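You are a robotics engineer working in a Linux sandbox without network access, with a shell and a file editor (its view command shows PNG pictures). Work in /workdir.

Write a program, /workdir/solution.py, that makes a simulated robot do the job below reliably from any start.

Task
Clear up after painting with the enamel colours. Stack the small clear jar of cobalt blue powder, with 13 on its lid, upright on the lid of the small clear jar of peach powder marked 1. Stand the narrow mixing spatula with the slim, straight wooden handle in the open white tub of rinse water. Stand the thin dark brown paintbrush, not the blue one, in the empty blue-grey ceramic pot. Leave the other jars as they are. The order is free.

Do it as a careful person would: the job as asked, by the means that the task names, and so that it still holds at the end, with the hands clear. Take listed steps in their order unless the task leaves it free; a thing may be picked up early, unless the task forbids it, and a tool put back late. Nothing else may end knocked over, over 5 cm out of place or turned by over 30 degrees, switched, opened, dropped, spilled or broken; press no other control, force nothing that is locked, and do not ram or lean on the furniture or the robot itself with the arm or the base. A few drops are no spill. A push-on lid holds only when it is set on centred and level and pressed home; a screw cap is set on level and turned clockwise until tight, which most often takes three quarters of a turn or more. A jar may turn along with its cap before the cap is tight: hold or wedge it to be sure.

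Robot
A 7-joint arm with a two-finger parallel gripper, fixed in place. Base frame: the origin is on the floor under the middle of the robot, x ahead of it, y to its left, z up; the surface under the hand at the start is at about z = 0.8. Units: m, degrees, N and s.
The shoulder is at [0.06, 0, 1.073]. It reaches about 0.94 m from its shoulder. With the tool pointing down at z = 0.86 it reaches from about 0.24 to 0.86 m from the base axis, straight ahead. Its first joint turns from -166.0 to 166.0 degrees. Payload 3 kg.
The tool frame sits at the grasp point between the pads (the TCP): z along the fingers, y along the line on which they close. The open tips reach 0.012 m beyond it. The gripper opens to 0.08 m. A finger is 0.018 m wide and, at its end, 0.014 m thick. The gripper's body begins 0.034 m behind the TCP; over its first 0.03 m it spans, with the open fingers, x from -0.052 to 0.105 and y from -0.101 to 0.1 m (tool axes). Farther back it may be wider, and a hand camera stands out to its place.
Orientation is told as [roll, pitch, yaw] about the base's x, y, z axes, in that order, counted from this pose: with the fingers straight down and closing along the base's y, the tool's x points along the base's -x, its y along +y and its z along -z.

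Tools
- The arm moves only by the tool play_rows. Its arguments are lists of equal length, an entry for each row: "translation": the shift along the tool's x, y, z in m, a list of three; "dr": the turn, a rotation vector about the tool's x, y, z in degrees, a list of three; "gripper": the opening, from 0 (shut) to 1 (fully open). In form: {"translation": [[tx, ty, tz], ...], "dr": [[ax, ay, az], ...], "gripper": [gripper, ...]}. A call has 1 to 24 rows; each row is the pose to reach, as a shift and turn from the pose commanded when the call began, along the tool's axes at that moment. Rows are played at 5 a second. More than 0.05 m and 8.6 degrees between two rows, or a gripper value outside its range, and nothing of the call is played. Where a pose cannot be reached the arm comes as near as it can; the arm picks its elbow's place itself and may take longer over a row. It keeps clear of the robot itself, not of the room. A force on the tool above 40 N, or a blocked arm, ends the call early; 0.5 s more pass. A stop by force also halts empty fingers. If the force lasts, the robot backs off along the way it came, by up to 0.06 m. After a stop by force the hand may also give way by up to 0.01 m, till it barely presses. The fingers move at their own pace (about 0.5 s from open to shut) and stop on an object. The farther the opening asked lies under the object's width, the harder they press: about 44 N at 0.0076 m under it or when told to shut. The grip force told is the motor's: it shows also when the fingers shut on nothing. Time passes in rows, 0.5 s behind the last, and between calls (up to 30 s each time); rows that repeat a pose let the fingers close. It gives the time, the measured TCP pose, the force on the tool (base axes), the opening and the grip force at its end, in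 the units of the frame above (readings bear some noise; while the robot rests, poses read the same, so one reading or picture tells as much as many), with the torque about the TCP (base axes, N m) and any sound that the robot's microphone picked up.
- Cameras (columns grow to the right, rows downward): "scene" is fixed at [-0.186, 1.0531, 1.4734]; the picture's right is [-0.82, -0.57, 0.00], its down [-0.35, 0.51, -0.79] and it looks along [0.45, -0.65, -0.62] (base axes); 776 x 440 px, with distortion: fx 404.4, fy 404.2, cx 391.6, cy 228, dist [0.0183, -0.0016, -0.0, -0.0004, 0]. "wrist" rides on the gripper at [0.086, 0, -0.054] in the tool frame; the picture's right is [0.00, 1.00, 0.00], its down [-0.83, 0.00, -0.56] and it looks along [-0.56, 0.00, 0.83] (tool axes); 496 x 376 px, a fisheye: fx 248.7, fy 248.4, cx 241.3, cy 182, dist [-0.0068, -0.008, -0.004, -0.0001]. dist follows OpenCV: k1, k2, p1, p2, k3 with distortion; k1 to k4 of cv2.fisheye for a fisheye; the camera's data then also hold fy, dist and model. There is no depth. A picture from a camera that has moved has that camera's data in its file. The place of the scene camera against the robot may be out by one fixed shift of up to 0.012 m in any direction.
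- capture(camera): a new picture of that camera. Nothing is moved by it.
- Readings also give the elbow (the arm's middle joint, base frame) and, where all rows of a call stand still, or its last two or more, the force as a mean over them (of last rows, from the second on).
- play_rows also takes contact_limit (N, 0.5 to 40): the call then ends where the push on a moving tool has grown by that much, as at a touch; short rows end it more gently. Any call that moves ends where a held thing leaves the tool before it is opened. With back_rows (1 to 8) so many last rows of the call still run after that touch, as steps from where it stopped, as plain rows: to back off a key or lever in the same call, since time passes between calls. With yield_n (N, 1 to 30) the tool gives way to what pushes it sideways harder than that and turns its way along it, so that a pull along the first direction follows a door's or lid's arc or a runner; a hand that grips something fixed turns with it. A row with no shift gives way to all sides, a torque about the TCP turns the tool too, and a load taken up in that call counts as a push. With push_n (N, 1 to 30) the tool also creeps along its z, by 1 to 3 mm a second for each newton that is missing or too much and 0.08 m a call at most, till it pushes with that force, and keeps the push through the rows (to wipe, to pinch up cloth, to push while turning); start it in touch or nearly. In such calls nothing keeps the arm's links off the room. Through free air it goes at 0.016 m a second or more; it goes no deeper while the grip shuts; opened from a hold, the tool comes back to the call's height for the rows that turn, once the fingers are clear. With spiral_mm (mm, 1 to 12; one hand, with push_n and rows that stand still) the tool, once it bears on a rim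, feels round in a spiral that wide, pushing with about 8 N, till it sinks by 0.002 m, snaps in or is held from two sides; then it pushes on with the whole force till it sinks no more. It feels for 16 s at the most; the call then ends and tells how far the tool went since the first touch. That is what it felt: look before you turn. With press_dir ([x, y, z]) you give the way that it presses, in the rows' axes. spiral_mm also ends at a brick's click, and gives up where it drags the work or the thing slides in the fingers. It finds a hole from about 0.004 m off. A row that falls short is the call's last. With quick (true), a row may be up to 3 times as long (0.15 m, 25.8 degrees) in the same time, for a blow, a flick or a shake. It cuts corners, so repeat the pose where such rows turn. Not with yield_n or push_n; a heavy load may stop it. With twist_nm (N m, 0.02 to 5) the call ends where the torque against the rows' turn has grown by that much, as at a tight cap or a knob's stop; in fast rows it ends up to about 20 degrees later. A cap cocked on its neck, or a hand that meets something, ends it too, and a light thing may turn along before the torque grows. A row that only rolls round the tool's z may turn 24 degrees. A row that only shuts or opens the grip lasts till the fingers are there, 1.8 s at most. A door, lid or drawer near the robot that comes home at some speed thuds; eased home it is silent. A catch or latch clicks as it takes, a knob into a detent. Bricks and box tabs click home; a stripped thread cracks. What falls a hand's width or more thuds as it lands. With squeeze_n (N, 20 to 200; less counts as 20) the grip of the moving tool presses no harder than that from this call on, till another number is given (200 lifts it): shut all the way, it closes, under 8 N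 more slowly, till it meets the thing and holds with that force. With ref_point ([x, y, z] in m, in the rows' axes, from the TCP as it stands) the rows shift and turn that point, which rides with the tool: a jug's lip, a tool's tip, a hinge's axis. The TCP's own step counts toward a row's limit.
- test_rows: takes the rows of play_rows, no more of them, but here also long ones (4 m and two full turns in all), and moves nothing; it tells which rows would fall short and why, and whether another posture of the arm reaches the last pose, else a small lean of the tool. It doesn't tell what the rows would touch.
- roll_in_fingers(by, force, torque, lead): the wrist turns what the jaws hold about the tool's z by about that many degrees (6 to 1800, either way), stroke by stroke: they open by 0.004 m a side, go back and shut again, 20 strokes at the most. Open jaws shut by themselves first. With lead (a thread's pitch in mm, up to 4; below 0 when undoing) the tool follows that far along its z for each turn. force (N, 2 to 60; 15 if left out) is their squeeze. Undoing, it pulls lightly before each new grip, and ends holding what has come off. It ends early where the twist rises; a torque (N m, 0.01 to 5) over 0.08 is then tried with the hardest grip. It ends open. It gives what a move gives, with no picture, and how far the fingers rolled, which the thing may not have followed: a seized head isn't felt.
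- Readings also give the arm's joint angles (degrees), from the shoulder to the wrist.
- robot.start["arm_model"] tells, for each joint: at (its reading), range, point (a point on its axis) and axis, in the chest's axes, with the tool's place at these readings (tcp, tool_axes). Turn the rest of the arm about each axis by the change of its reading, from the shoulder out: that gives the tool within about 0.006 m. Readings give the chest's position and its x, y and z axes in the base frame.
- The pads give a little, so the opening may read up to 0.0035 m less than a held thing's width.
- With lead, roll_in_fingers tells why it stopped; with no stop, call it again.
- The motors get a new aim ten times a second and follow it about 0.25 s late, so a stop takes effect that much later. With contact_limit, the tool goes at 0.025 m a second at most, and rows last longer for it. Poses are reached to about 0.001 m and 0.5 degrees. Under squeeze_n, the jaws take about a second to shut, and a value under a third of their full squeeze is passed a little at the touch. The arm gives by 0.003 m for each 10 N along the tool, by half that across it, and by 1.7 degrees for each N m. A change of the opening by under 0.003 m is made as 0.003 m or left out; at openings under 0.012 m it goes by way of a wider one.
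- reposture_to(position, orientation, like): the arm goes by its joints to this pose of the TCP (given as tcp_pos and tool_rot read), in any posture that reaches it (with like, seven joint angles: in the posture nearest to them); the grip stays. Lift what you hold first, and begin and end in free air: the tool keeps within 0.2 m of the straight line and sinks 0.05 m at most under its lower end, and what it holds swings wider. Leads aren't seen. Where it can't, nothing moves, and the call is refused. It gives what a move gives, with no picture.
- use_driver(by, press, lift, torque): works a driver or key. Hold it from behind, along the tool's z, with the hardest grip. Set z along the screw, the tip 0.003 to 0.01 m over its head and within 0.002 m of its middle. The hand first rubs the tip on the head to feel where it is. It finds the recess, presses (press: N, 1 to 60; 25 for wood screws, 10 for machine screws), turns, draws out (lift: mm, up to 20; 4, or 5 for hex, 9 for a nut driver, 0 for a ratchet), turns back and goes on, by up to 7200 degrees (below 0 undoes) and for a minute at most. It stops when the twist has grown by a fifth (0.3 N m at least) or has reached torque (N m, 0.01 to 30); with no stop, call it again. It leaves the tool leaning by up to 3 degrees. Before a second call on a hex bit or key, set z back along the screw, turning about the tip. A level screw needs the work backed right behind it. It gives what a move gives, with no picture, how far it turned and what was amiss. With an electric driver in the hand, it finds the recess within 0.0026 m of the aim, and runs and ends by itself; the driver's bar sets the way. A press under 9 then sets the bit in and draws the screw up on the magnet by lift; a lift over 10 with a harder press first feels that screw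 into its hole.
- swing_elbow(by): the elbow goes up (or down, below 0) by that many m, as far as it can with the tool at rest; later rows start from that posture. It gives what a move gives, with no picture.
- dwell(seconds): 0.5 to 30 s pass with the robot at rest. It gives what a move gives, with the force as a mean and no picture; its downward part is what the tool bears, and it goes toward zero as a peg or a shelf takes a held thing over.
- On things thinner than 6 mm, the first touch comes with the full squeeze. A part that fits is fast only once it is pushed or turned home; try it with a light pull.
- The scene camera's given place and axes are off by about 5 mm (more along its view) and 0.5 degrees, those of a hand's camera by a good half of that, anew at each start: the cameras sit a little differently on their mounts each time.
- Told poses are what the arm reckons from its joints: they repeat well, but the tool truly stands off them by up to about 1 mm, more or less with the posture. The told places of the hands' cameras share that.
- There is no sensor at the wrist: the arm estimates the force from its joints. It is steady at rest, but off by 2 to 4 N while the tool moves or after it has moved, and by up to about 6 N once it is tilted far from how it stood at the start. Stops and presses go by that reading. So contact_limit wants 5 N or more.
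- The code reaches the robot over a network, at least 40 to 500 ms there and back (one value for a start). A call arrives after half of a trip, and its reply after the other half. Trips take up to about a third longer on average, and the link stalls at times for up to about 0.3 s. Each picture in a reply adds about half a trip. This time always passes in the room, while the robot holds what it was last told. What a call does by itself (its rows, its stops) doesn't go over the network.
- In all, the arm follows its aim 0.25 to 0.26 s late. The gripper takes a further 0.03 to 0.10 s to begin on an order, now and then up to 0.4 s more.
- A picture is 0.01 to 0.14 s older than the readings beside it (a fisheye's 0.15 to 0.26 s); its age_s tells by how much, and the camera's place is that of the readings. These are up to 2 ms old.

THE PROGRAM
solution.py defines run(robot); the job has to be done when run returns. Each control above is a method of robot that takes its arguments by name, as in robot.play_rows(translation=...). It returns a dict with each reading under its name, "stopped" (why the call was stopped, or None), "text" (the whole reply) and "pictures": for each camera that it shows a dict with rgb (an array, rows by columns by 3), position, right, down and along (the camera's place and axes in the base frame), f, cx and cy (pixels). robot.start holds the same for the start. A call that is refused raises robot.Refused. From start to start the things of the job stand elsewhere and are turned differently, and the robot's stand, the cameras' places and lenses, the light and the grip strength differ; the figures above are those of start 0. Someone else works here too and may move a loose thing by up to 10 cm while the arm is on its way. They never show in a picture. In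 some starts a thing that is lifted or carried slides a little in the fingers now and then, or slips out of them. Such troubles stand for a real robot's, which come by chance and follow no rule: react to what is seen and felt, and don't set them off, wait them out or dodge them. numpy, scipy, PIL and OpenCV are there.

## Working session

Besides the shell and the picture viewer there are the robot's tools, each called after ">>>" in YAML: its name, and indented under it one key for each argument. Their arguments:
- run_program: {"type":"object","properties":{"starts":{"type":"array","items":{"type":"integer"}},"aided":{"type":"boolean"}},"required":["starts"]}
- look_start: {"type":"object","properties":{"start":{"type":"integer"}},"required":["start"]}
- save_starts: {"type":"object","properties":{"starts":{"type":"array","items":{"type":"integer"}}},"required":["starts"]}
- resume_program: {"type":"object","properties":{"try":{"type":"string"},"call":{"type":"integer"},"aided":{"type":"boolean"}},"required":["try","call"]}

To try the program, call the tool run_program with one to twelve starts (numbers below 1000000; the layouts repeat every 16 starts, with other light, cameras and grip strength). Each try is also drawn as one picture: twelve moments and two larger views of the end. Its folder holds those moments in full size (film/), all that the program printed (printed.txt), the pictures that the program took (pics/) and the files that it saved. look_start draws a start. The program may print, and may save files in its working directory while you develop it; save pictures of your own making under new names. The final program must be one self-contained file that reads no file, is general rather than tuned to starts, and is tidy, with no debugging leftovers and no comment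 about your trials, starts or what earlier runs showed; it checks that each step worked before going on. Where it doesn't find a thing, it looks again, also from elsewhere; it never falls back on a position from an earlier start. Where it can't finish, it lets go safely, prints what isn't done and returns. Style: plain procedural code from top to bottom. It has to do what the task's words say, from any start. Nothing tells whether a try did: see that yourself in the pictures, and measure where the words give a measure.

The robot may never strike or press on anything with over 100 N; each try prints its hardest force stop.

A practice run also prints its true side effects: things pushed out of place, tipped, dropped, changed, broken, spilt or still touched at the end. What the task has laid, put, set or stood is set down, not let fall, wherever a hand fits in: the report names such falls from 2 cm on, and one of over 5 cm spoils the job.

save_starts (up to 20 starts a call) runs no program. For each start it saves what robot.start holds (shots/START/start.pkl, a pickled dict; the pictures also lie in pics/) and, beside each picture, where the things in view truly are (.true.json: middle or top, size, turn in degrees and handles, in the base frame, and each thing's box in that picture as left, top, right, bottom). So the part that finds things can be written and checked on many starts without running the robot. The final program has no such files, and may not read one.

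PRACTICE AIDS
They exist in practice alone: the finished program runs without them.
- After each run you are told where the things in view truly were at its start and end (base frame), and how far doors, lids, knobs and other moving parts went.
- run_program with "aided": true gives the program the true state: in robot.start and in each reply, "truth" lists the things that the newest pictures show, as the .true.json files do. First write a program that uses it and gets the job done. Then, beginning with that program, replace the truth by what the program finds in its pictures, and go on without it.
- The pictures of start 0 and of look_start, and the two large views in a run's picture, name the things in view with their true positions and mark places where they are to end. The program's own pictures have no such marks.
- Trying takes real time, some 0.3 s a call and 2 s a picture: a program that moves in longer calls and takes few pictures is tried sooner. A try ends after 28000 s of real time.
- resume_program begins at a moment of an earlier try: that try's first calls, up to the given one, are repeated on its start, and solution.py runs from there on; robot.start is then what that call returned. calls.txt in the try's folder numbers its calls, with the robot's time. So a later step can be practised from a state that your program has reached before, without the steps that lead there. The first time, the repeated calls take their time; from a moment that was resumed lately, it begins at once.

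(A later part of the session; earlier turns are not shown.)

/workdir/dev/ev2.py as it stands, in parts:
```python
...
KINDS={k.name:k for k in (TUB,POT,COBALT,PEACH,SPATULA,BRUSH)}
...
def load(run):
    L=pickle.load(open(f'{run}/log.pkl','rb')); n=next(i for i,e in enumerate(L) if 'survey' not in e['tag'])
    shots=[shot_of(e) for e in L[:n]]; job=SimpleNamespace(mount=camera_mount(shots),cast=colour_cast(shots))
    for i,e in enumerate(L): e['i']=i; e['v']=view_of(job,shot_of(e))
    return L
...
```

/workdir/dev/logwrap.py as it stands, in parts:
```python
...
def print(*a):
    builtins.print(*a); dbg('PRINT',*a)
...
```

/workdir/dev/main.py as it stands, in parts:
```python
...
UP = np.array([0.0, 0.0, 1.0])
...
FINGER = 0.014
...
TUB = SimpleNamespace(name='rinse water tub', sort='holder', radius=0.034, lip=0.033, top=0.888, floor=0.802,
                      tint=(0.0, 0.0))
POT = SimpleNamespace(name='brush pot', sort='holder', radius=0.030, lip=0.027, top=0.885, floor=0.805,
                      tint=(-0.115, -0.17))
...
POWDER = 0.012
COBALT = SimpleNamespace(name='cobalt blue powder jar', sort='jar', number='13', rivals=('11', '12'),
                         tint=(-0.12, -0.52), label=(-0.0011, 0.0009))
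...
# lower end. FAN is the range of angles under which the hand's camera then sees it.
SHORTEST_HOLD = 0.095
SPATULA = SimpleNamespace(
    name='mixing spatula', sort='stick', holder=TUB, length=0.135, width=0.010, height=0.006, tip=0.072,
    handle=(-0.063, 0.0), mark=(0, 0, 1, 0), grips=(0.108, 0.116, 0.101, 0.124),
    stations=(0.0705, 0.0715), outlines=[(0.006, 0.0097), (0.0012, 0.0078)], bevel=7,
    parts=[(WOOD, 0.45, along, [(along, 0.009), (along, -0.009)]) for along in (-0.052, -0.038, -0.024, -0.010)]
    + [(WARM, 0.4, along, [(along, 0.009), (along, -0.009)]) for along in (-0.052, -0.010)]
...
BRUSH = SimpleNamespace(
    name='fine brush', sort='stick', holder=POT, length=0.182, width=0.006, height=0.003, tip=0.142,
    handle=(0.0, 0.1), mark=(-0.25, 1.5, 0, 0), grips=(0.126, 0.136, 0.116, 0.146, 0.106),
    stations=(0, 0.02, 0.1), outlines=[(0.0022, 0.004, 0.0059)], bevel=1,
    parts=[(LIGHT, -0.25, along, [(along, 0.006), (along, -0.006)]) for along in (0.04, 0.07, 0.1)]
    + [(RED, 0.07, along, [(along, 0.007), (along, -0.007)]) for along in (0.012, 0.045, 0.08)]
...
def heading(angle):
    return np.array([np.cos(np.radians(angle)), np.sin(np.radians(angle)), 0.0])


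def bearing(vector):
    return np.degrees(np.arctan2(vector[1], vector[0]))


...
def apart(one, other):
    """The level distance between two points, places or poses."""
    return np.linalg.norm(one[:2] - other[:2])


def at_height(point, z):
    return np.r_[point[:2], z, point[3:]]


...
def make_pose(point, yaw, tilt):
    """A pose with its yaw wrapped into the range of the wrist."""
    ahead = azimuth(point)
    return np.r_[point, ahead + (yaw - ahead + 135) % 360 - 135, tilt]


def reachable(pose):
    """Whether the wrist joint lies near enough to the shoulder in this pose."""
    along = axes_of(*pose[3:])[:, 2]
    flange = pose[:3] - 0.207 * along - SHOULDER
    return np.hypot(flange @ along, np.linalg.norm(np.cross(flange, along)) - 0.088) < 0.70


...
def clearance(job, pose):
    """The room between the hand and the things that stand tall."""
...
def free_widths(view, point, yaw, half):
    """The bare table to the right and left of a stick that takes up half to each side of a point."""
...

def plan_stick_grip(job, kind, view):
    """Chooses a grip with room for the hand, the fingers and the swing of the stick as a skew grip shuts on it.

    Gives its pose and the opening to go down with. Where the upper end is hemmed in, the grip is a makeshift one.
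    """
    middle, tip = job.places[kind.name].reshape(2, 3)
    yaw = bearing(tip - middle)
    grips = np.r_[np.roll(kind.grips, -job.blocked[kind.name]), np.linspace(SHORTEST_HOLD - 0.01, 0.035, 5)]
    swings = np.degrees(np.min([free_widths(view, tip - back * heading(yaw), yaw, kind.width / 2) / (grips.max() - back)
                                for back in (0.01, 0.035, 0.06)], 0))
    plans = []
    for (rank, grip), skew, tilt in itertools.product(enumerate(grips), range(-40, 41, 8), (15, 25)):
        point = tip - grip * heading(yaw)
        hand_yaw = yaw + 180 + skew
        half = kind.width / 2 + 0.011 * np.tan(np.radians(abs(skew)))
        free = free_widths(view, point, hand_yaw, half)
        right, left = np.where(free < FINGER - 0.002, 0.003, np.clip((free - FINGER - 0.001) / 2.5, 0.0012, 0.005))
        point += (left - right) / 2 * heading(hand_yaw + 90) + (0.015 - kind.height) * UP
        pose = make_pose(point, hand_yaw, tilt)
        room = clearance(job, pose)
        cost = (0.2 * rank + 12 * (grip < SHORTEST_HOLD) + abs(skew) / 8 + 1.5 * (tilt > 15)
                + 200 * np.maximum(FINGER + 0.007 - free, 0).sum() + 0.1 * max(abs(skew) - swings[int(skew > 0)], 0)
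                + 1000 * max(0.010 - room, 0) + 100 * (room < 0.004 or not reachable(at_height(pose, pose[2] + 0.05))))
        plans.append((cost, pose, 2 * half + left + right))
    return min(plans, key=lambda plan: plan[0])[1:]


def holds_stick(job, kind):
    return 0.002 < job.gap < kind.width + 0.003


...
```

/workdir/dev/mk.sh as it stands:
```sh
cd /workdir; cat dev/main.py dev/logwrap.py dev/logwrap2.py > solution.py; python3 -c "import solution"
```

```bash
cd /workdir; for s in 134 96; do echo "== $s"; grep -n "fault drop\|>> \|!!\|MOVED\|REFUSED\|PRINT" runs/027_start$s/log.txt | cut -c1-190 | sed 's/mixing //;s/ powder jar//' | head -70; done
```

```text
== 134
49:    >> locate ['brush pot'] [0.408 0.483 0.885]
50:    >> stick_stands ['spatula'] False
61:    >> locate ['rinse water tub'] [ 0.6455 -0.0075  0.888 ]
85:    >> locate ['spatula'] [0.4359 0.3472 0.806  0.4032 0.2881 0.806 ]
86:    >> plan_stick_grip ['spatula'] (array([ 0.45207683,  0.37649314,  0.815     , 77.08289231, 15.        ]), np.float64(0.026308398486693776))
91:    >> look_again ['spatula'] True
93:    >> plan_stick_grip ['spatula'] (array([ 0.45187078,  0.3753837 ,  0.815     , 77.16204797, 15.        ]), np.float64(0.026308398486693776))
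99:    >> look_again ['spatula'] True
100:    >> plan_stick_grip ['spatula'] (array([ 0.45217655,  0.3754718 ,  0.815     , 77.08602054, 15.        ]), np.float64(0.026308398486693776))
104:   !! stopped in row 12: the force on the tool changed by as much as was asked; the commanded pose now lies on the row's line, as far along as the tool got ["stopped in row 12: the force
127:PRINT fault drop spatula [ 6.8600e-01 -4.5000e-02  8.9200e-01  4.6815e+01  1.5000e+01]
129:      MOVED spatula [0.665, -0.067, 0.879] -133.0 -> [0.665, -0.071, 0.804] -132.0 0
130:      MOVED rinse water tub [0.646, -0.007, 0.844] -6.0 -> [0.644, -0.005, 0.844] -7.0 0
134:    >> take_stick ['spatula'] None
136:    >> stick_stands ['spatula'] False
145:    >> locate ['rinse water tub'] [ 0.6435 -0.005   0.888 ]
154:    >> locate ['spatula'] [ 0.6637 -0.0719  0.806   0.619  -0.1226  0.806 ]
155:    >> plan_stick_grip ['spatula'] (array([ 0.70183819, -0.03130065,  0.815     , 24.58881689, 25.        ]), np.float64(0.025995031076787797))
160:    >> look_again ['spatula'] True
162:    >> plan_stick_grip ['spatula'] (array([ 0.70225707, -0.03137954,  0.815     , 24.53413532, 25.        ]), np.float64(0.025995031076787797))
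164:    >> take_stick ['spatula'] None
166:    >> stick_stands ['spatula'] False
175:    >> locate ['rinse water tub'] [ 0.6435 -0.005   0.888 ]
184:    >> locate ['spatula'] [ 0.6637 -0.0721  0.806   0.6191 -0.1228  0.806 ]
185:    >> plan_stick_grip ['spatula'] (array([ 0.70178204, -0.03141216,  0.815     , 24.64030203, 25.        ]), np.float64(0.025995031076787797))
190:    >> look_again ['spatula'] True
192:    >> plan_stick_grip ['spatula'] (array([ 0.7020761 , -0.03141336,  0.815     , 24.47689412, 25.        ]), np.float64(0.025995031076787797))
194:    >> take_stick ['spatula'] None
196:    >> stick_stands ['spatula'] False
205:    >> locate ['rinse water tub'] [ 0.644 -0.005  0.888]
214:    >> locate ['spatula'] [ 0.6637 -0.0721  0.806   0.6191 -0.1228  0.806 ]
215:    >> plan_stick_grip ['spatula'] (array([ 0.70183822, -0.0314161 ,  0.815     , 24.6351096 , 25.        ]), np.float64(0.025995031076787797))
220:    >> look_again ['spatula'] True
222:    >> plan_stick_grip ['spatula'] (array([ 0.70203205, -0.03160618,  0.815     , 24.4548403 , 25.        ]), np.float64(0.025995031076787797))
224:    >> take_stick ['spatula'] None
226:    >> stick_stands ['spatula'] False
235:    >> locate ['rinse water tub'] [ 0.6435 -0.005   0.888 ]
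244:    >> locate ['spatula'] [ 0.6636 -0.0724  0.806   0.619  -0.1231  0.806 ]
245:    >> plan_stick_grip ['spatula'] (array([ 0.70175702, -0.03173834,  0.815     , 24.62836603, 25.        ]), np.float64(0.025995031076787797))
250:    >> look_again ['spatula'] True
252:    >> plan_stick_grip ['spatula'] (array([ 0.70207039, -0.03149755,  0.815     , 24.47438112, 25.        ]), np.float64(0.025995031076787797))
254:    >> take_stick ['spatula'] None
256:    >> stick_stands ['spatula'] False
265:    >> locate ['rinse water tub'] [ 0.6435 -0.0045  0.888 ]
274:    >> locate ['spatula'] [ 0.6638 -0.0721  0.806   0.6194 -0.1229  0.806 ]
275:    >> plan_stick_grip ['spatula'] (array([ 0.70177366, -0.03129469,  0.815     , 24.85045339, 25.        ]), np.float64(0.025995031076787797))
280:    >> look_again ['spatula'] True
282:    >> plan_stick_grip ['spatula'] (array([ 0.70225616, -0.03136855,  0.815     , 24.50378125, 25.        ]), np.float64(0.025995031076787797))
284:    >> take_stick ['spatula'] None
286:    >> stick_stands ['spatula'] False
295:    >> locate ['rinse water tub'] [ 0.6435 -0.005   0.888 ]
304:    >> locate ['spatula'] [ 0.6638 -0.0721  0.806   0.6192 -0.1227  0.806 ]
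305:    >> plan_stick_grip ['spatula'] (array([ 0.70194   , -0.03143214,  0.815     , 24.6063304 , 25.        ]), np.float64(0.025995031076787797))
310:    >> look_again ['spatula'] True
312:    >> plan_stick_grip ['spatula'] (array([ 0.70219535, -0.03145804,  0.815     , 24.5547466 , 25.        ]), np.float64(0.025995031076787797))
314:    >> take_stick ['spatula'] None
316:    >> stick_stands ['spatula'] False
325:    >> locate ['rinse water tub'] [ 0.6435 -0.005   0.888 ]
334:    >> locate ['spatula'] [ 0.6636 -0.0721  0.806   0.6191 -0.1228  0.806 ]
335:    >> plan_stick_grip ['spatula'] (array([ 0.70170116, -0.03130004,  0.815     , 24.74399765, 25.        ]), np.float64(0.025995031076787797))
340:    >> look_again ['spatula'] True
342:    >> plan_stick_grip ['spatula'] (array([ 0.70219548, -0.03152289,  0.815     , 24.43385972, 25.        ]), np.float64(0.025995031076787797))
344:    >> take_stick ['spatula'] None
346:    >> stick_stands ['spatula'] False
355:    >> locate ['rinse water tub'] [ 0.6435 -0.005   0.888 ]
364:    >> locate ['spatula'] [ 0.6635 -0.0721  0.806   0.6188 -0.1227  0.806 ]
365:    >> plan_stick_grip ['spatula'] (array([ 0.70174219, -0.03149015,  0.815     , 24.52146142, 25.        ]), np.float64(0.025995031076787797))
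370:    >> look_again ['spatula'] True
372:    >> plan_stick_grip ['spatula'] (array([ 0.70208783, -0.03149315,  0.815     , 24.49336845, 25.        ]), np.float64(0.025995031076787797))
374:    >> take_stick ['spatula'] None
== 96
49:    >> locate ['brush pot'] [0.148 0.58  0.885]
50:    >> stick_stands ['spatula'] False
61:    >> locate ['rinse water tub'] [0.536  0.4685 0.888 ]
85:    >> locate ['spatula'] [0.1924 0.3987 0.806  0.2382 0.3492 0.806 ]
86:    >> plan_stick_grip ['spatula'] (array([  0.1641111 ,   0.42777077,   0.815     , 132.80646349,
92:    >> look_again ['spatula'] True
94:    >> plan_stick_grip ['spatula'] (array([  0.16540338,   0.42818388,   0.815     , 132.89729768,
101:    >> look_again ['spatula'] True
102:    >> plan_stick_grip ['spatula'] (array([  0.16565298,   0.42741367,   0.815     , 132.77257751,
107:   !! stopped in row 11: the force on the tool changed by as much as was asked; the commanded pose now lies on the row's line, as far along as the tool got ["stopped in row 11: the force
130:PRINT fault drop spatula [ 0.591  0.468  0.892 93.04  15.   ]
132:      MOVED spatula [0.592, 0.432, 0.882] -86.0 -> [0.591, 0.432, 0.804] -87.0 0
133:      MOVED rinse water tub [0.535, 0.469, 0.844] -35.0 -> [0.53, 0.468, 0.844] -35.0 0
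137:    >> take_stick ['spatula'] None
139:    >> stick_stands ['spatula'] False
148:    >> locate ['rinse water tub'] [0.5325 0.4675 0.888 ]
157:    >> locate ['spatula'] [0.5924 0.4292 0.806  0.5958 0.3618 0.806 ]
158:    >> plan_stick_grip ['spatula'] (array([ 0.59137711,  0.48494616,  0.815     , 68.8434    , 25.        ]), np.float64(0.025995031076787797))
163:    >> look_again ['spatula'] True
165:    >> plan_stick_grip ['spatula'] (array([ 0.59056776,  0.48548593,  0.815     , 68.62262545, 25.        ]), np.float64(0.027795031076787796))
167:    >> take_stick ['spatula'] None
169:    >> stick_stands ['spatula'] False
178:    >> locate ['rinse water tub'] [0.5315 0.4685 0.888 ]
187:    >> locate ['spatula'] [0.5926 0.429  0.806  0.5959 0.3616 0.806 ]
188:    >> plan_stick_grip ['spatula'] (array([ 0.59075028,  0.4849628 ,  0.815     , 60.80311597, 25.        ]), np.float64(0.0317471257420052))
193:    >> look_again ['spatula'] True
195:    >> plan_stick_grip ['spatula'] (array([ 0.59030332,  0.48535663,  0.815     , 60.67550478, 25.        ]), np.float64(0.0317471257420052))
197:    >> take_stick ['spatula'] None
199:    >> stick_stands ['spatula'] False
208:    >> locate ['rinse water tub'] [0.5315 0.468  0.888 ]
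217:    >> locate ['spatula'] [0.5922 0.4291 0.806  0.5955 0.3617 0.806 ]
218:    >> plan_stick_grip ['spatula'] (array([ 0.59121377,  0.48484796,  0.815     , 68.78324715, 25.        ]), np.float64(0.025995031076787797))
223:    >> look_again ['spatula'] True
225:    >> plan_stick_grip ['spatula'] (array([ 0.59063248,  0.48558018,  0.815     , 68.57347639, 25.        ]), np.float64(0.027795031076787796))
227:    >> take_stick ['spatula'] None
229:    >> stick_stands ['spatula'] False
238:    >> locate ['rinse water tub'] [0.5315 0.468  0.888 ]
247:    >> locate ['spatula'] [0.5924 0.429  0.806  0.5959 0.3615 0.806 ]
248:    >> plan_stick_grip ['spatula'] (array([ 0.59041126,  0.48489769,  0.815     , 60.91847373, 25.        ]), np.float64(0.0317471257420052))
253:    >> look_again ['spatula'] True
255:    >> plan_stick_grip ['spatula'] (array([ 0.59061106,  0.48504125,  0.815     , 60.73571068, 25.        ]), np.float64(0.0317471257420052))
257:    >> take_stick ['spatula'] None
259:    >> stick_stands ['spatula'] False
268:    >> locate ['rinse water tub'] [0.5315 0.468  0.888 ]
277:    >> locate ['spatula'] [0.5923 0.4291 0.806  0.5955 0.3617 0.806 ]
278:    >> plan_stick_grip ['spatula'] (array([ 0.59132459,  0.48486496,  0.815     , 68.76996469, 25.        ]), np.float64(0.025995031076787797))
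283:    >> look_again ['spatula'] True
285:    >> plan_stick_grip ['spatula'] (array([ 0.59094295,  0.48539796,  0.815     , 68.68535487, 25.        ]), np.float64(0.027795031076787796))
287:    >> take_stick ['spatula'] None
289:    >> stick_stands ['spatula'] False
298:    >> locate ['rinse water tub'] [0.531 0.468 0.888]
307:    >> locate ['spatula'] [0.5923 0.4292 0.806  0.5956 0.3618 0.806 ]
308:    >> plan_stick_grip ['spatula'] (array([ 0.59128887,  0.48496743,  0.815     , 68.80940423, 25.        ]), np.float64(0.025995031076787797))
313:    >> look_again ['spatula'] True
315:    >> plan_stick_grip ['spatula'] (array([ 0.59073061,  0.4852927 ,  0.815     , 68.80075715, 25.        ]), np.float64(0.027795031076787796))
317:    >> take_stick ['spatula'] None
319:    >> stick_stands ['spatula'] False
328:    >> locate ['rinse water tub'] [0.5315 0.468  0.888 ]
337:    >> locate ['spatula'] [0.5926 0.429  0.806  0.5961 0.3616 0.806 ]
338:    >> plan_stick_grip ['spatula'] (array([ 0.59053411,  0.48490462,  0.815     , 60.9544666 , 25.        ]), np.float64(0.0317471257420052))
343:    >> look_again ['spatula'] True
345:    >> plan_stick_grip ['spatula'] (array([ 0.59070228,  0.48554948,  0.815     , 68.63951331, 25.        ]), np.float64(0.027795031076787796))
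347:    >> take_stick ['spatula'] None
349:    >> stick_stands ['spatula'] False
358:    >> locate ['rinse water tub'] [0.5315 0.468  0.888 ]
367:    >> locate ['spatula'] [0.5927 0.4291 0.806  0.596  0.3617 0.806 ]
368:    >> plan_stick_grip ['spatula'] (array([ 0.59166393,  0.48486981,  0.815     , 68.82591263, 25.        ]), np.float64(0.025995031076787797))
373:    >> look_again ['spatula'] True
375:    >> plan_stick_grip ['spatula'] (array([ 0.59054632,  0.48519893,  0.815     , 60.87645427, 25.        ]), np.float64(0.0317471257420052))
377:    >> take_stick ['spatula'] None
```

View /workdir/runs/027_start96/film.png

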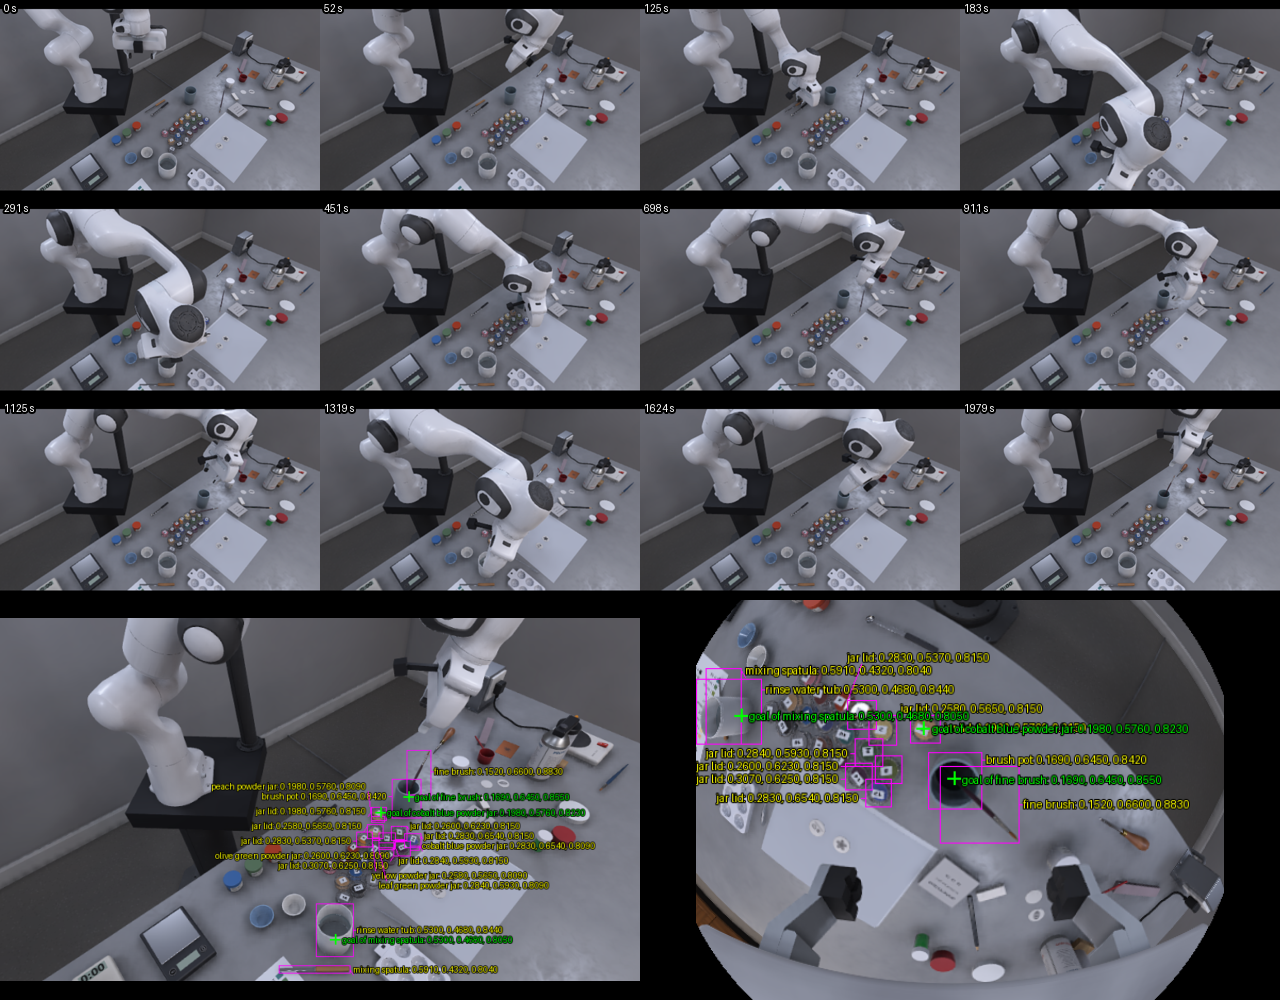

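```bash
cd /workdir; grep -n "fault drop\|>> \|!!\|MOVED\|REFUSED\|PRINT" runs/027_start96/log.txt | cut -c1-170 | sed 's/mixing //;s/ powder jar//g' | awk -F: '$1>440' | grep -v "spatula\|rinse" | head -120
```

```text
441:    >> look_again ['cobalt blue'] True
444:   !! stopped in row 7: the force on the tool changed by as much as was asked; the commanded pose now lies on the row's line, as far along as the tool got ["stopped i
445:    >> take_jar [] None
448:    >> jar_is_stacked ['cobalt blue'] False
455:    >> locate ['cobalt blue'] [0.2832 0.6534 0.82  ]
458:    >> neighbours [] [[-0.053 -0.059  0.   ]
469:    >> locate ['peach'] [0.2313 0.5943 0.82  ]
470:    >> plan_jar_grip [] [ 0.2831  0.6564  0.8155 92.      0.    ]
476:    >> look_again ['cobalt blue'] True
479:   !! stopped in row 6: the force on the tool changed by as much as was asked; the commanded pose now lies on the row's line, as far along as the tool got ["stopped i
480:    >> take_jar [] None
483:    >> jar_is_stacked ['cobalt blue'] False
490:    >> locate ['cobalt blue'] [0.2832 0.6534 0.82  ]
493:    >> neighbours [] [[-0.053 -0.06   0.   ]
504:    >> locate ['peach'] [0.2313 0.5941 0.82  ]
505:    >> plan_jar_grip [] [ 0.2829  0.6563  0.8155 96.      0.    ]
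511:    >> look_again ['cobalt blue'] True
514:   !! stopped in row 5: the force on the tool changed by as much as was asked; the commanded pose now lies on the row's line, as far along as the tool got ["stopped i
515:    >> take_jar [] None
518:    >> jar_is_stacked ['cobalt blue'] False
525:    >> locate ['cobalt blue'] [0.2831 0.6534 0.82  ]
528:    >> neighbours [] [[-0.053 -0.059  0.   ]
539:    >> locate ['peach'] [0.2313 0.5941 0.82  ]
540:    >> plan_jar_grip [] [ 0.2828  0.6564  0.8155 96.      0.    ]
546:    >> look_again ['cobalt blue'] True
549:   !! stopped in row 6: the force on the tool changed by as much as was asked; the commanded pose now lies on the row's line, as far along as the tool got ["stopped i
550:    >> take_jar [] None
553:    >> jar_is_stacked ['cobalt blue'] False
560:    >> locate ['cobalt blue'] [0.283  0.6534 0.82  ]
563:    >> neighbours [] [[-0.053 -0.059  0.   ]
574:    >> locate ['peach'] [0.2311 0.5943 0.82  ]
575:    >> plan_jar_grip [] [ 0.2829  0.6564  0.8155 92.      0.    ]
581:    >> look_again ['cobalt blue'] True
584:   !! stopped in row 5: the force on the tool changed by as much as was asked; the commanded pose now lies on the row's line, as far along as the tool got ["stopped i
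585:    >> take_jar [] None
588:    >> jar_is_stacked ['cobalt blue'] False
595:    >> locate ['cobalt blue'] [0.2831 0.6533 0.82  ]
598:    >> neighbours [] [[-0.053 -0.059  0.   ]
609:    >> locate ['peach'] [0.2311 0.5941 0.82  ]
610:    >> plan_jar_grip [] [ 0.283   0.6563  0.8155 92.      0.    ]
616:    >> look_again ['cobalt blue'] True
619:   !! stopped in row 5: the force on the tool changed by as much as was asked; the commanded pose now lies on the row's line, as far along as the tool got ["stopped i
620:    >> take_jar [] None
623:    >> jar_is_stacked ['cobalt blue'] False
630:    >> locate ['cobalt blue'] [0.2831 0.6535 0.82  ]
633:    >> neighbours [] [[-0.053 -0.059  0.   ]
644:    >> locate ['peach'] [0.2311 0.5942 0.82  ]
645:    >> plan_jar_grip [] [ 0.2831  0.6565  0.8155 90.      0.    ]
651:    >> look_again ['cobalt blue'] True
654:   !! stopped in row 6: the force on the tool changed by as much as was asked; the commanded pose now lies on the row's line, as far along as the tool got ["stopped i
655:    >> take_jar [] None
658:    >> jar_is_stacked ['cobalt blue'] False
665:    >> locate ['cobalt blue'] [0.2829 0.6533 0.82  ]
668:    >> neighbours [] [[-0.053 -0.059  0.   ]
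679:    >> locate ['peach'] [0.2311 0.5942 0.82  ]
680:    >> plan_jar_grip [] [ 0.2826  0.6563  0.8155 96.      0.    ]
686:    >> look_again ['cobalt blue'] True
689:   !! stopped in row 5: the force on the tool changed by as much as was asked; the commanded pose now lies on the row's line, as far along as the tool got ["stopped i
690:    >> take_jar [] None
693:    >> jar_is_stacked ['cobalt blue'] False
700:    >> locate ['cobalt blue'] [0.2831 0.6534 0.82  ]
703:    >> neighbours [] [[-0.053 -0.059  0.   ]
714:    >> locate ['peach'] [0.2312 0.5945 0.82  ]
715:    >> plan_jar_grip [] [ 0.2831  0.6564  0.8155 90.      0.    ]
721:    >> look_again ['cobalt blue'] True
724:   !! stopped in row 5: the force on the tool changed by as much as was asked; the commanded pose now lies on the row's line, as far along as the tool got ["stopped i
725:    >> take_jar [] None
728:    >> jar_is_stacked ['cobalt blue'] False
735:    >> locate ['cobalt blue'] [0.2831 0.6533 0.82  ]
738:    >> neighbours [] [[-0.053 -0.059  0.   ]
749:    >> locate ['peach'] [0.2313 0.5943 0.82  ]
750:    >> plan_jar_grip [] [ 0.2828  0.6563  0.8155 96.      0.    ]
756:    >> look_again ['cobalt blue'] True
759:   !! stopped in row 6: the force on the tool changed by as much as was asked; the commanded pose now lies on the row's line, as far along as the tool got ["stopped i
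760:    >> take_jar [] None
763:    >> jar_is_stacked ['cobalt blue'] False
764:    >> stick_stands ['fine brush'] False
773:    >> locate ['brush pot'] [0.17  0.646 0.885]
795:    >> locate ['fine brush'] [0.1411 0.7576 0.803  0.0546 0.7859 0.803 ]
796:    >> plan_stick_grip ['fine brush'] (array([  0.15540182,   0.75298838,   0.815     , -50.06932753,
804:    >> look_again ['fine brush'] True
806:    >> plan_stick_grip ['fine brush'] (array([  0.15629786,   0.75402732,   0.815     , -50.34897372,
813:    >> look_again ['fine brush'] False
814:    >> take_stick ['fine brush'] None
817:    >> stick_stands ['fine brush'] False
828:    >> locate ['brush pot'] [0.17   0.6455 0.885 ]
837:    >> locate ['fine brush'] [0.1412 0.7579 0.803  0.0546 0.786  0.803 ]
838:    >> plan_stick_grip ['fine brush'] (array([  0.15542421,   0.75327529,   0.815     , -50.00102888,
846:    >> look_again ['fine brush'] True
848:    >> plan_stick_grip ['fine brush'] (array([  0.15652959,   0.75378278,   0.815     , -50.40484896,
855:    >> look_again ['fine brush'] False
856:    >> take_stick ['fine brush'] None
859:    >> stick_stands ['fine brush'] False
870:    >> locate ['brush pot'] [0.17   0.6455 0.885 ]
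879:    >> locate ['fine brush'] [0.1408 0.7579 0.803  0.0543 0.7861 0.803 ]
880:    >> plan_stick_grip ['fine brush'] (array([  0.15509668,   0.75324537,   0.815     , -50.0690214 ,
888:    >> look_again ['fine brush'] True
890:    >> plan_stick_grip ['fine brush'] (array([  0.15656567,   0.75401315,   0.815     , -50.35715037,
897:    >> look_again ['fine brush'] False
898:    >> take_stick ['fine brush'] None
901:    >> stick_stands ['fine brush'] False
912:    >> locate ['brush pot'] [0.17   0.6455 0.885 ]
921:    >> locate ['fine brush'] [0.1407 0.7577 0.803  0.0542 0.7858 0.803 ]
922:    >> plan_stick_grip ['fine brush'] (array([  0.15498919,   0.75307802,   0.815     , -50.00315201,
930:    >> look_again ['fine brush'] True
932:    >> plan_stick_grip ['fine brush'] (array([  0.15563542,   0.75408634,   0.815     , -50.32329799,
939:    >> look_again ['fine brush'] True
940:    >> plan_stick_grip ['fine brush'] (array([  0.15794019,   0.75316077,   0.815     , -50.39186164,
945:   !! stopped in row 12: the force on the tool changed by as much as was asked; the commanded pose now lies on the row's line, as far along as the tool got ["stopped 
948:   !! stopped in row 2: the held thing left the tool; the commanded pose is now the measured one ['stopped in row 2: the held thing left the tool; the commanded pose 
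950:      MOVED eraser [0.108, 0.832, 0.805] 17.0 -> [0.111, 0.836, 0.805] 15.0 0
963:    >> take_stick ['fine brush'] None
966:    >> stick_stands ['fine brush'] False
977:    >> locate ['brush pot'] [0.17   0.6455 0.885 ]
986:    >> locate ['fine brush'] [0.1459 0.7669 0.803  0.0793 0.8289 0.803 ]
987:    >> plan_stick_grip ['fine brush'] (array([  0.15683222,   0.75665263,   0.815     , -50.97489066,
995:    >> look_again ['fine brush'] True
997:    >> plan_stick_grip ['fine brush'] (array([  0.15878669,   0.75642632,   0.815     , -50.93234045,
1004:    >> look_again ['fine brush'] True
1005:    >> plan_stick_grip ['fine brush'] (array([  0.15980295,   0.75502757,   0.815     , -51.05809062,
```

```bash
cd /workdir; grep -n "MOVED" runs/027_start96/log.txt | cut -c1-170 | head -30; sed -n 405,446p runs/027_start96/log.txt | sed 's/ q\[.*//' | cut -c1-190
```

```text
132:      MOVED mixing spatula [0.592, 0.432, 0.882] -86.0 -> [0.591, 0.432, 0.804] -87.0 0
133:      MOVED rinse water tub [0.535, 0.469, 0.844] -35.0 -> [0.53, 0.468, 0.844] -35.0 0
431:      MOVED brush pot [0.147, 0.58, 0.842] -42.0 -> [0.17, 0.645, 0.842] -43.0 0
950:      MOVED eraser [0.108, 0.832, 0.805] 17.0 -> [0.111, 0.836, 0.805] 15.0 0
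1014:      MOVED eraser [0.111, 0.836, 0.805] 15.0 -> [0.14, 0.859, 0.805] 9.0 0
1015:      MOVED graphite pencil [0.174, 0.934, 0.804] 83.0 -> [0.179, 0.936, 0.804] 89.0 30
1039:      MOVED fine brush [0.243, 0.666, 0.876] 135.0 -> [0.222, 0.653, 0.814] 114.0 147
2137:      MOVED peach powder jar [0.23, 0.593, 0.809] -45.0 -> [0.198, 0.576, 0.809] -34.0 0
2143:      MOVED fine brush [0.218, 0.652, 0.814] 106.0 -> [0.217, 0.651, 0.811] 106.0 159
2154:      MOVED fine brush [0.217, 0.651, 0.837] 106.0 -> [0.213, 0.669, 0.803] 103.0 153
2247:      MOVED fine brush [0.159, 0.654, 0.895] 140.0 -> [0.152, 0.66, 0.883] 139.0 108
    >> plan_stick_grip ['mixing spatula'] (array([ 0.59055234,  0.48526557,  0.815     , 60.78021511, 25.        ]), np.float64(0.0317471257420052))
 326.6 play_ stand_stick:826/take_stick:1018/take_stick:706 p[0.5681 0.4656 0.9402] r[-0 25 61.] g0.0496/0 f[ 1 1 -0.]
    >> take_stick ['mixing spatula'] None
 328.0 play_ p[0.568 0.4656 0.9402] r[-0 25 61.] g0.0796/0 f[ 1 1 -0.]
    >> stick_stands ['mixing spatula'] False
    >> jar_is_stacked ['cobalt blue powder jar'] False
 333.9 play_ stack_jar:944/locate:642/close_in:612/look_at:587/travel:551/rise:543 p[0.5464 0.4458 1.0505] r[-0 25 61.] g0.0796/0 f[0 0 0.]
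 336.7 repos stack_jar:944/locate:642/close_in:612/look_at:587/travel:557 p[0.2954 0.6472 1.0506] r[ 0 20 41.] g0.0796/0 f[1 2 1.]
 339.5 play_ stack_jar:944/locate:642/close_in:612/look_at:587/travel:562 p[0.3014 0.666 0.9104] r[ 0 20 41.] g0.0796/0 f[2 1 0.]
   pic 76 stack_jar:944/locate:642/close_in:612/look_at:588
      FIND cobalt blue powder jar [0.2828 0.6536 0.82  ] err [0.8 0.6 0. ]
 343.3 play_ stack_jar:944/locate:642/close_in:612/look_at:587/travel:550 p[0.2774 0.6811 0.91 ] r[ 0 20 101.] g0.0796/0 f[ 0 1 -1.]
   pic 77 stack_jar:944/locate:642/close_in:612/look_at:588
      FIND cobalt blue powder jar [0.2832 0.6535 0.82  ] err [1.2 0.5 0. ]
    >> locate ['cobalt blue powder jar'] [0.283  0.6535 0.82  ]
      ring 0.060 0.63
      ring 0.060 0.65
    >> neighbours [] [[-0.053 -0.06   0.   ]
 [ 0.024 -0.031  0.   ]
 [-0.023 -0.031  0.   ]
 [ 0.048 -0.056  0.   ]
 [ 0.003 -0.055  0.   ]]
 351.3 play_ stack_jar:949/locate:642/close_in:612/look_at:587/travel:550 p[0.246 0.6071 0.91 ] r[-0 20 44.] g0.0796/0 f[0 1 0.]
   pic 78 stack_jar:949/locate:642/close_in:612/look_at:588
      FIND peach powder jar [0.2309 0.5947 0.82  ] err [0.9 0.7 0. ]
 355.2 play_ stack_jar:949/locate:642/close_in:612/look_at:587/travel:550 p[0.2243 0.6216 0.92 ] r[ 0 20 104.] g0.0796/0 f[-1 -1 -1.]
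      MOVED brush pot [0.147, 0.58, 0.842] -42.0 -> [0.17, 0.645, 0.842] -43.0 0
   pic 79 stack_jar:949/locate:642/close_in:612/look_at:588
      FIND peach powder jar [0.2315 0.594  0.82  ] err [ 1.5 -0.   0. ]
    >> locate ['peach powder jar'] [0.2312 0.5944 0.82  ]
    >> plan_jar_grip [] [ 0.283   0.6565  0.8155 90.      0.    ]
 358.2 play_ stack_jar:951/take_jar:890/travel:550 p[0.283 0.6561 0.915 ] r[ 0 0 90.] g0.0796/0 f[1 0 0.]
 359.6 play_ stack_jar:951/take_jar:890 p[0.283 0.656 0.915] r[ 0 0 90.] g0.0596/0 f[1 0 0.]
 362.9 play_ stack_jar:951/take_jar:891 p[0.283 0.6565 0.8556] r[ 0 0 90.] g0.0596/0 f[-1 1 0.]
   pic 80 stack_jar:951/take_jar:891/look_again:656
      FIND cobalt blue powder jar [0.2831 0.6529 0.82  ] err [ 1.1 -0.1  0. ]
    >> look_again ['cobalt blue powder jar'] True
 365.4 play_ stack_jar:951/take_jar:893 p[0.283 0.6564 0.8555] r[ 0 0 90.] g0.0476/0 f[-1 1 0.]
 367.5 play_ stack_jar:951/take_jar:894 p[0.2836 0.6569 0.8502] r[ 1 -0 90.] g0.0476/0 f[ 1 -0 1.]
   !! stopped in row 7: the force on the tool changed by as much as was asked; the commanded pose now lies on the row's line, as far along as the tool got ["stopped in row 7: the force on th
    >> take_jar [] None
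 369.4 play_ rise:541 p[0.2822 0.6566 0.9394] r[-1 0 90.] g0.0476/0 f[ 0 -0 -1.]
```

```bash
cd /workdir; grep -n "fault drop\|>> \|!!\|MOVED\|REFUSED\|PRINT" runs/027_start96/log.txt | cut -c1-150 | sed 's/mixing //;s/ powder jar//g' | awk -F: '$1>1005' | grep -v "spatula\|rinse\|neighb\|jar_is_st\|locate \['cob\|stick_stands" | head -70
```

```text
1010:   !! stopped in row 11: the force on the tool changed by as much as was asked; the commanded pose now lies on the row's line, as far along as th
1014:      MOVED eraser [0.111, 0.836, 0.805] 15.0 -> [0.14, 0.859, 0.805] 9.0 0
1015:      MOVED graphite pencil [0.174, 0.934, 0.804] 83.0 -> [0.179, 0.936, 0.804] 89.0 30
1037:PRINT fault drop fine brush [  0.234   0.677   0.889 135.145  15.3  ]
1039:      MOVED fine brush [0.243, 0.666, 0.876] 135.0 -> [0.222, 0.653, 0.814] 114.0 147
1043:    >> take_stick ['fine brush'] None
1054:    >> locate ['brush pot'] [0.17   0.6455 0.885 ]
1067:    >> locate ['fine brush'] [0.2396 0.6183 0.803  0.2034 0.7018 0.803 ]
1068:    >> plan_stick_grip ['fine brush'] (array([2.61542657e-01, 5.67870651e-01, 8.15000000e-01, 2.93474160e+02,
1076:    >> look_again ['fine brush'] True
1078:    >> plan_stick_grip ['fine brush'] (array([2.61450027e-01, 5.63104819e-01, 8.15000000e-01, 2.92986820e+02,
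1085:    >> look_again ['fine brush'] True
1086:    >> plan_stick_grip ['fine brush'] (array([2.63334451e-01, 5.62107041e-01, 8.15000000e-01, 2.93800883e+02,
1090:   !! stopped in row 14: the force on the tool changed by as much as was asked; the commanded pose now lies on the row's line, as far along as th
1091:    >> take_stick ['fine brush'] None
1105:    >> locate ['brush pot'] [0.17   0.6455 0.885 ]
1118:    >> locate ['fine brush'] [0.2404 0.6174 0.803  0.2035 0.7006 0.803 ]
1119:    >> plan_stick_grip ['fine brush'] (array([2.62633864e-01, 5.67103769e-01, 8.15000000e-01, 2.93891447e+02,
1127:    >> look_again ['fine brush'] True
1129:    >> plan_stick_grip ['fine brush'] (array([2.63349006e-01, 5.60134361e-01, 8.15000000e-01, 2.93342596e+02,
1136:    >> look_again ['fine brush'] True
1137:    >> plan_stick_grip ['fine brush'] (array([2.62326364e-01, 5.62776735e-01, 8.15000000e-01, 2.93087667e+02,
1141:   !! stopped in row 13: the force on the tool changed by as much as was asked; the commanded pose now lies on the row's line, as far along as th
1142:    >> take_stick ['fine brush'] None
1156:    >> locate ['brush pot'] [0.17   0.6455 0.885 ]
1173:    >> locate ['fine brush'] [0.2422 0.6156 0.803  0.2047 0.6985 0.803 ]
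1174:    >> plan_stick_grip ['fine brush'] (array([2.64828762e-01, 5.65422712e-01, 8.15000000e-01, 2.94301971e+02,
1182:    >> look_again ['fine brush'] True
1184:    >> plan_stick_grip ['fine brush'] (array([2.63016043e-01, 5.58723935e-01, 8.15000000e-01, 2.92921723e+02,
1191:    >> look_again ['fine brush'] True
1192:    >> plan_stick_grip ['fine brush'] (array([2.67063197e-01, 5.54423500e-01, 8.15000000e-01, 2.93878281e+02,
1196:   !! stopped in row 16: the force on the tool changed by as much as was asked; the commanded pose now lies on the row's line, as far along as th
1197:    >> take_stick ['fine brush'] None
1211:    >> locate ['brush pot'] [0.17   0.6455 0.885 ]
1228:    >> locate ['fine brush'] [0.2421 0.6153 0.803  0.2045 0.6981 0.803 ]
1229:    >> plan_stick_grip ['fine brush'] (array([2.64827275e-01, 5.65167796e-01, 8.15000000e-01, 2.94411235e+02,
1237:    >> look_again ['fine brush'] True
1239:    >> plan_stick_grip ['fine brush'] (array([2.60453014e-01, 5.65047108e-01, 8.15000000e-01, 2.92871410e+02,
1246:    >> look_again ['fine brush'] True
1247:    >> plan_stick_grip ['fine brush'] (array([2.67609711e-01, 5.52669404e-01, 8.15000000e-01, 2.93701627e+02,
1251:   !! stopped in row 14: the force on the tool changed by as much as was asked; the commanded pose now lies on the row's line, as far along as th
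1261:    >> take_stick ['fine brush'] None
1275:    >> locate ['brush pot'] [0.17   0.6455 0.885 ]
1292:    >> locate ['fine brush'] [0.2247 0.6565 0.803  0.2642 0.5746 0.803 ]
1293:    >> plan_stick_grip ['fine brush'] (array([  0.20176353,   0.70640553,   0.815     , 107.71942429,
1299:    >> look_again ['fine brush'] True
1301:    >> plan_stick_grip ['fine brush'] (array([  0.20131614,   0.70373881,   0.815     , 113.59266517,
1305:   !! stopped in row 12: the force on the tool changed by as much as was asked; the commanded pose now lies on the row's line, as far along as th
1306:    >> take_stick ['fine brush'] None
1636:    >> locate ['peach'] [0.2313 0.5943 0.82  ]
1637:    >> plan_jar_grip [] [  0.2838   0.6535   0.8155 180.       0.    ]
1643:    >> look_again ['cobalt blue'] True
1646:   !! stopped in row 14: the force on the tool changed by as much as was asked; the commanded pose now lies on the row's line, as far along as th
1647:    >> take_jar [] None
1673:    >> locate ['peach'] [0.2311 0.5943 0.82  ]
1674:    >> plan_jar_grip [] [  0.2837   0.6537   0.8155 180.       0.    ]
1680:    >> look_again ['cobalt blue'] True
1683:   !! stopped in row 16: the force on the tool changed by as much as was asked; the commanded pose now lies on the row's line, as far along as th
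1684:    >> take_jar [] None
1710:    >> locate ['peach'] [0.2312 0.5942 0.82  ]
1711:    >> plan_jar_grip [] [  0.2834   0.6536   0.8155 176.       0.    ]
1717:    >> look_again ['cobalt blue'] True
1720:   !! stopped in row 15: the force on the tool changed by as much as was asked; the commanded pose now lies on the row's line, as far along as th
1721:    >> take_jar [] None
1747:    >> locate ['peach'] [0.2312 0.5943 0.82  ]
1748:    >> plan_jar_grip [] [  0.2836   0.6535   0.8155 180.       0.    ]
1754:    >> look_again ['cobalt blue'] True
1757:   !! stopped in row 15: the force on the tool changed by as much as was asked; the commanded pose now lies on the row's line, as far along as th
1758:    >> take_jar [] None
1784:    >> locate ['peach'] [0.231  0.5944 0.82  ]
```

```bash
cd /workdir; cat > dev/t21.py <<'EOF'
import sys; sys.path.insert(0,'dev')
from main import *
def feas(kind,holder,opts,al,lat):
    job=SimpleNamespace(tall={'h':(np.array([al,lat,holder.top]),holder.radius)})
    best=None
    for g,sk,t in opts:
        pose=np.array([g,0,0.815,sk,t])
        # fingers
        half=kind.width/2+0.011*np.tan(np.radians(abs(sk if abs(sk)<90 else 180-abs(sk))))
        f=[pose[:3]+s*(half+0.004+FINGER)*heading(sk+90) for s in(1,-1)]
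        if min(np.hypot(p[0]-al,p[1]-lat) for p in f)<holder.radius+0.002: continue
        if clearance(job,pose)>0.004: return True
    return False
for kind,holder in ((SPATULA,TUB),(BRUSH,POT)):
    reg=list(kind.grips); mk=list(np.linspace(0.085,0.035,5))
    S={'A':list(itertools.product(reg+mk,range(-40,41,8),(15,25))),
       'A0 noskew':list(itertools.product(reg+mk,(-8,0,8),(15,25))),
       'B t35':list(itertools.product(reg+mk,range(-40,41,8),(15,25,35))),
       'C sk56':list(itertools.product(reg+mk,range(-56,57,8),(15,25))),
       'D t-10':list(itertools.product(reg,range(-40,41,8),(15,25)))+list(itertools.product(mk,range(-40,41,8),(-12,0,15))),
       'D+tip':list(itertools.product(reg,range(-40,41,8),(15,25)))+list(itertools.product(mk+[0.02],range(-40,41,8),(-12,0,15))),
       'D0 tip noskew':list(itertools.product(reg,(-8,0,8),(15,25)))+list(itertools.product(mk+[0.02],(-8,0,8),(-12,0,15))),
       'E rev':list(itertools.product(reg,range(-40,41,8),(15,25)))+list(itertools.product(mk+[0.02],range(140,221,8),(15,25))),
       }
    for n,o in S.items():
        rows=[''.join('.' if feas(kind,holder,o,al,lat) else '#' for al in np.arange(-0.02,0.2,0.01)) for lat in (0.045,0.06,0.08,0.1,0.12)]
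        print(kind.name[:4],n.ljust(14),' '.join(rows),sum(r.count('#') for r in rows))
EOF
python3 dev/t21.py
```

```text
mixi A              ..........######...... ............###....... ...................... ...................... ...................... 9
mixi A0 noskew      ..........######...... ............###....... ............##........ ............##........ ...................... 13
mixi B t35          .............###...... ...................... ...................... ...................... ...................... 3
mixi C sk56         ..........#####....... ............###....... ...................... ...................... ...................... 8
mixi D t-10         ..........##.......... ...................... ...................... ...................... ...................... 2
mixi D+tip          ..........#........... ...................... ...................... ...................... ...................... 1
mixi D0 tip noskew  ..........#........... ...................... ...................... ...................... ...................... 1
mixi E rev          ...................... ...................... ...................... ...................... ...................... 0
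fine A              .............##....... ...................... ...................... ...................... ...................... 2
fine A0 noskew      .............##....... ...................... ...................... ...................... ...................... 2
fine B t35          ...................... ...................... ...................... ...................... ...................... 0
fine C sk56         .............##....... ...................... ...................... ...................... ...................... 2
fine D t-10         ...................... ...................... ...................... ...................... ...................... 0
fine D+tip          ...................... ...................... ...................... ...................... ...................... 0
fine D0 tip noskew  ...................... ...................... ...................... ...................... ...................... 0
fine E rev          ...................... ...................... ...................... ...................... ...................... 0
```

```bash
cd /workdir; python3 - <<'EOF'
import glob,re,numpy as np
for f in sorted(glob.glob('runs/0*/log.txt')):
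    L=open(f).read().split('\n'); last=''
    for i,l in enumerate(L):
        if re.match(r'\s*\d+\.\d (play|repos)',l): last=l
        m=re.match(r'\s+MOVED (brush pot|rinse water tub|peach powder jar) (\[.*?\]) \S+ -> (\[.*?\])',l)
        if m:
            a,b=np.array(eval(m.group(2))),np.array(eval(m.group(3)))
            if np.linalg.norm(a-b)>0.02: print(f[5:-8],m.group(1)[:5],a[:2],b[:2],re.sub(r':\d+','',last.split(' r[')[0])[:110])
EOF
```

```text
026_start100 brush [0.434 0.526] [0.384 0.567]  117.7 play_ stand_stick/take_stick/take_stick p[0.4812 0.4428 0.8545]
027_start96 brush [0.147 0.58 ] [0.17  0.645]  355.2 play_ stack_jar/locate/close_in/look_at/travel p[0.2243 0.6216 0.92 ]
027_start96 peach [0.23  0.593] [0.198 0.576] 1876.8 play_ stand_stick/take_stick/take_stick/shut p[0.2028 0.7072 0.8146]
```

```bash
cd /workdir; python3 - <<'EOF'
s=open('dev/main.py').read()
old=s[s.index("def plan_stick_grip(job, kind, view):"):s.index("def holds_stick(job, kind):")]
new='''def plan_stick_grip(job, kind, view):
    """Chooses a grip with room for the hand, the fingers and the swing of the stick as a skew grip shuts on it.

    Gives its pose and the opening to go down with. Where the upper end is hemmed in, the grip is a makeshift one.
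    """
    middle, tip = job.places[kind.name].reshape(2, 3)
    yaw = bearing(tip - middle)
    grips = [*itertools.product(np.roll(kind.grips, -job.blocked[kind.name]), (15, 25)),
             *itertools.product(MAKESHIFT_GRIPS, (15, 0, -12))]
    swings = np.degrees(np.min([free_widths(view, tip - back * heading(yaw), yaw, kind.width / 2)
                                / (max(kind.grips) - back) for back in (0.01, 0.035, 0.06)], 0))
    plans = []
    for (rank, (grip, tilt)), skew in itertools.product(enumerate(grips), range(-40, 41, 8)):
        point = tip - grip * heading(yaw)
        hand_yaw = yaw + 180 + skew
        half = kind.width / 2 + 0.011 * np.tan(np.radians(abs(skew)))
        free = free_widths(view, point, hand_yaw, half)
        right, left = np.where(free < FINGER - 0.002, 0.003, np.clip((free - FINGER - 0.001) / 2.5, 0.0012, 0.005))
        point += (left - right) / 2 * heading(hand_yaw + 90) + (0.015 - kind.height) * UP
        pose = make_pose(point, hand_yaw, tilt)
        room = clearance(job, pose)
        cost = (0.1 * rank + 9 * (grip < SHORTEST_HOLD) + abs(skew) / 8 + 1.4 * (tilt != 15)
                + 200 * np.maximum(FINGER + 0.007 - free, 0).sum() + SW * max(abs(skew) - swings[int(skew > 0)], 0)
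                + 1000 * max(0.010 - room, 0) + 100 * (room < 0.004 or not reachable(at_height(pose, pose[2] + 0.05))))
        plans.append((cost, pose, 2 * half + left + right))
    DBG.append((min(plans, key=lambda plan: plan[0])[0], swings))
    return min(plans, key=lambda plan: plan[0])[1:]


'''
s=s.replace(old,new).replace("SHORTEST_HOLD = 0.095\n","SHORTEST_HOLD = 0.095\nMAKESHIFT_GRIPS = (0.085, 0.07, 0.055, 0.04, 0.025)\n")
open('dev/main_try.py','w').write(s+'\nSW=0.1;DBG=[]\n')
EOF
cat > dev/t22.py <<'EOF'
import sys; sys.path.insert(0,'dev')
from ev2 import *
import main_try as T
D=pickle.load(open('dev/grips.pkl','rb'))
for d in D:
    kind=KINDS[d['kind']]; v=dict(d['view'],log=(np.log(d['view']['rgb']+8.0)-d['cast']).astype(np.float32))
    job=SimpleNamespace(places={kind.name:d['place']},tall=d['tall'],blocked=Counter()); yaw=bearing(d['place'][3:]-d['place'][:3])
    out=[]
    for T.SW in (0.1,0.4):
        p,o=T.plan_stick_grip(job,kind,v); out.append((round((p[3]-yaw)%360-180),int(p[4]),round(float(apart(p,d['place'][3:])),3),round(float(T.DBG[-1][0]),1)))
    if out[1][3]>3 or out[0][:3]!=out[1][:3]: print(d['run'][5:],kind.name[:4],out,T.DBG[-1][1].round())
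EOF
python3 dev/t22.py
```

```text
014_start67 mixi [(-8, 15, 0.124, 2.0), (-8, 15, 0.124, 3.3)] [4. 4.]
015_start72 mixi [(8, 15, 0.108, 3.2), (8, 15, 0.108, 3.2)] [ 9. 13.]
015_start72 mixi [(-8, 15, 0.124, 3.4), (-8, 15, 0.124, 3.4)] [ 9. 12.]
015_start73 mixi [(0, 15, 0.108, 4.4), (0, 15, 0.108, 4.4)] [ 5. 13.]
015_start76 mixi [(24, 25, 0.108, 5.5), (24, 25, 0.108, 5.5)] [29. 29.]
015_start78 mixi [(-8, 15, 0.124, 3.6), (-8, 15, 0.124, 3.6)] [10. 13.]
015_start78 mixi [(-8, 15, 0.124, 3.6), (-8, 15, 0.124, 3.6)] [ 9. 14.]
016_start83 mixi [(-8, 15, 0.124, 2.1), (-8, 15, 0.124, 3.6)] [3. 4.]
016_start88 mixi [(0, 15, 0.108, 4.4), (0, 15, 0.108, 4.4)] [ 8. 29.]
016_start90 fine [(24, 15, 0.146, 3.6), (24, 15, 0.146, 3.6)] [25. 25.]
024_start131 mixi [(-8, 15, 0.124, 2.0), (-8, 15, 0.124, 3.3)] [4. 4.]
024_start131 mixi [(-24, 15, 0.101, 4.7), (-24, 15, 0.101, 6.2)] [19. 13.]
024_start139 mixi [(8, 15, 0.116, 2.8), (-16, 15, 0.125, 3.4)] [29.  6.]
024_start147 mixi [(-8, 15, 0.124, 2.0), (-8, 15, 0.124, 3.3)] [4. 4.]
```

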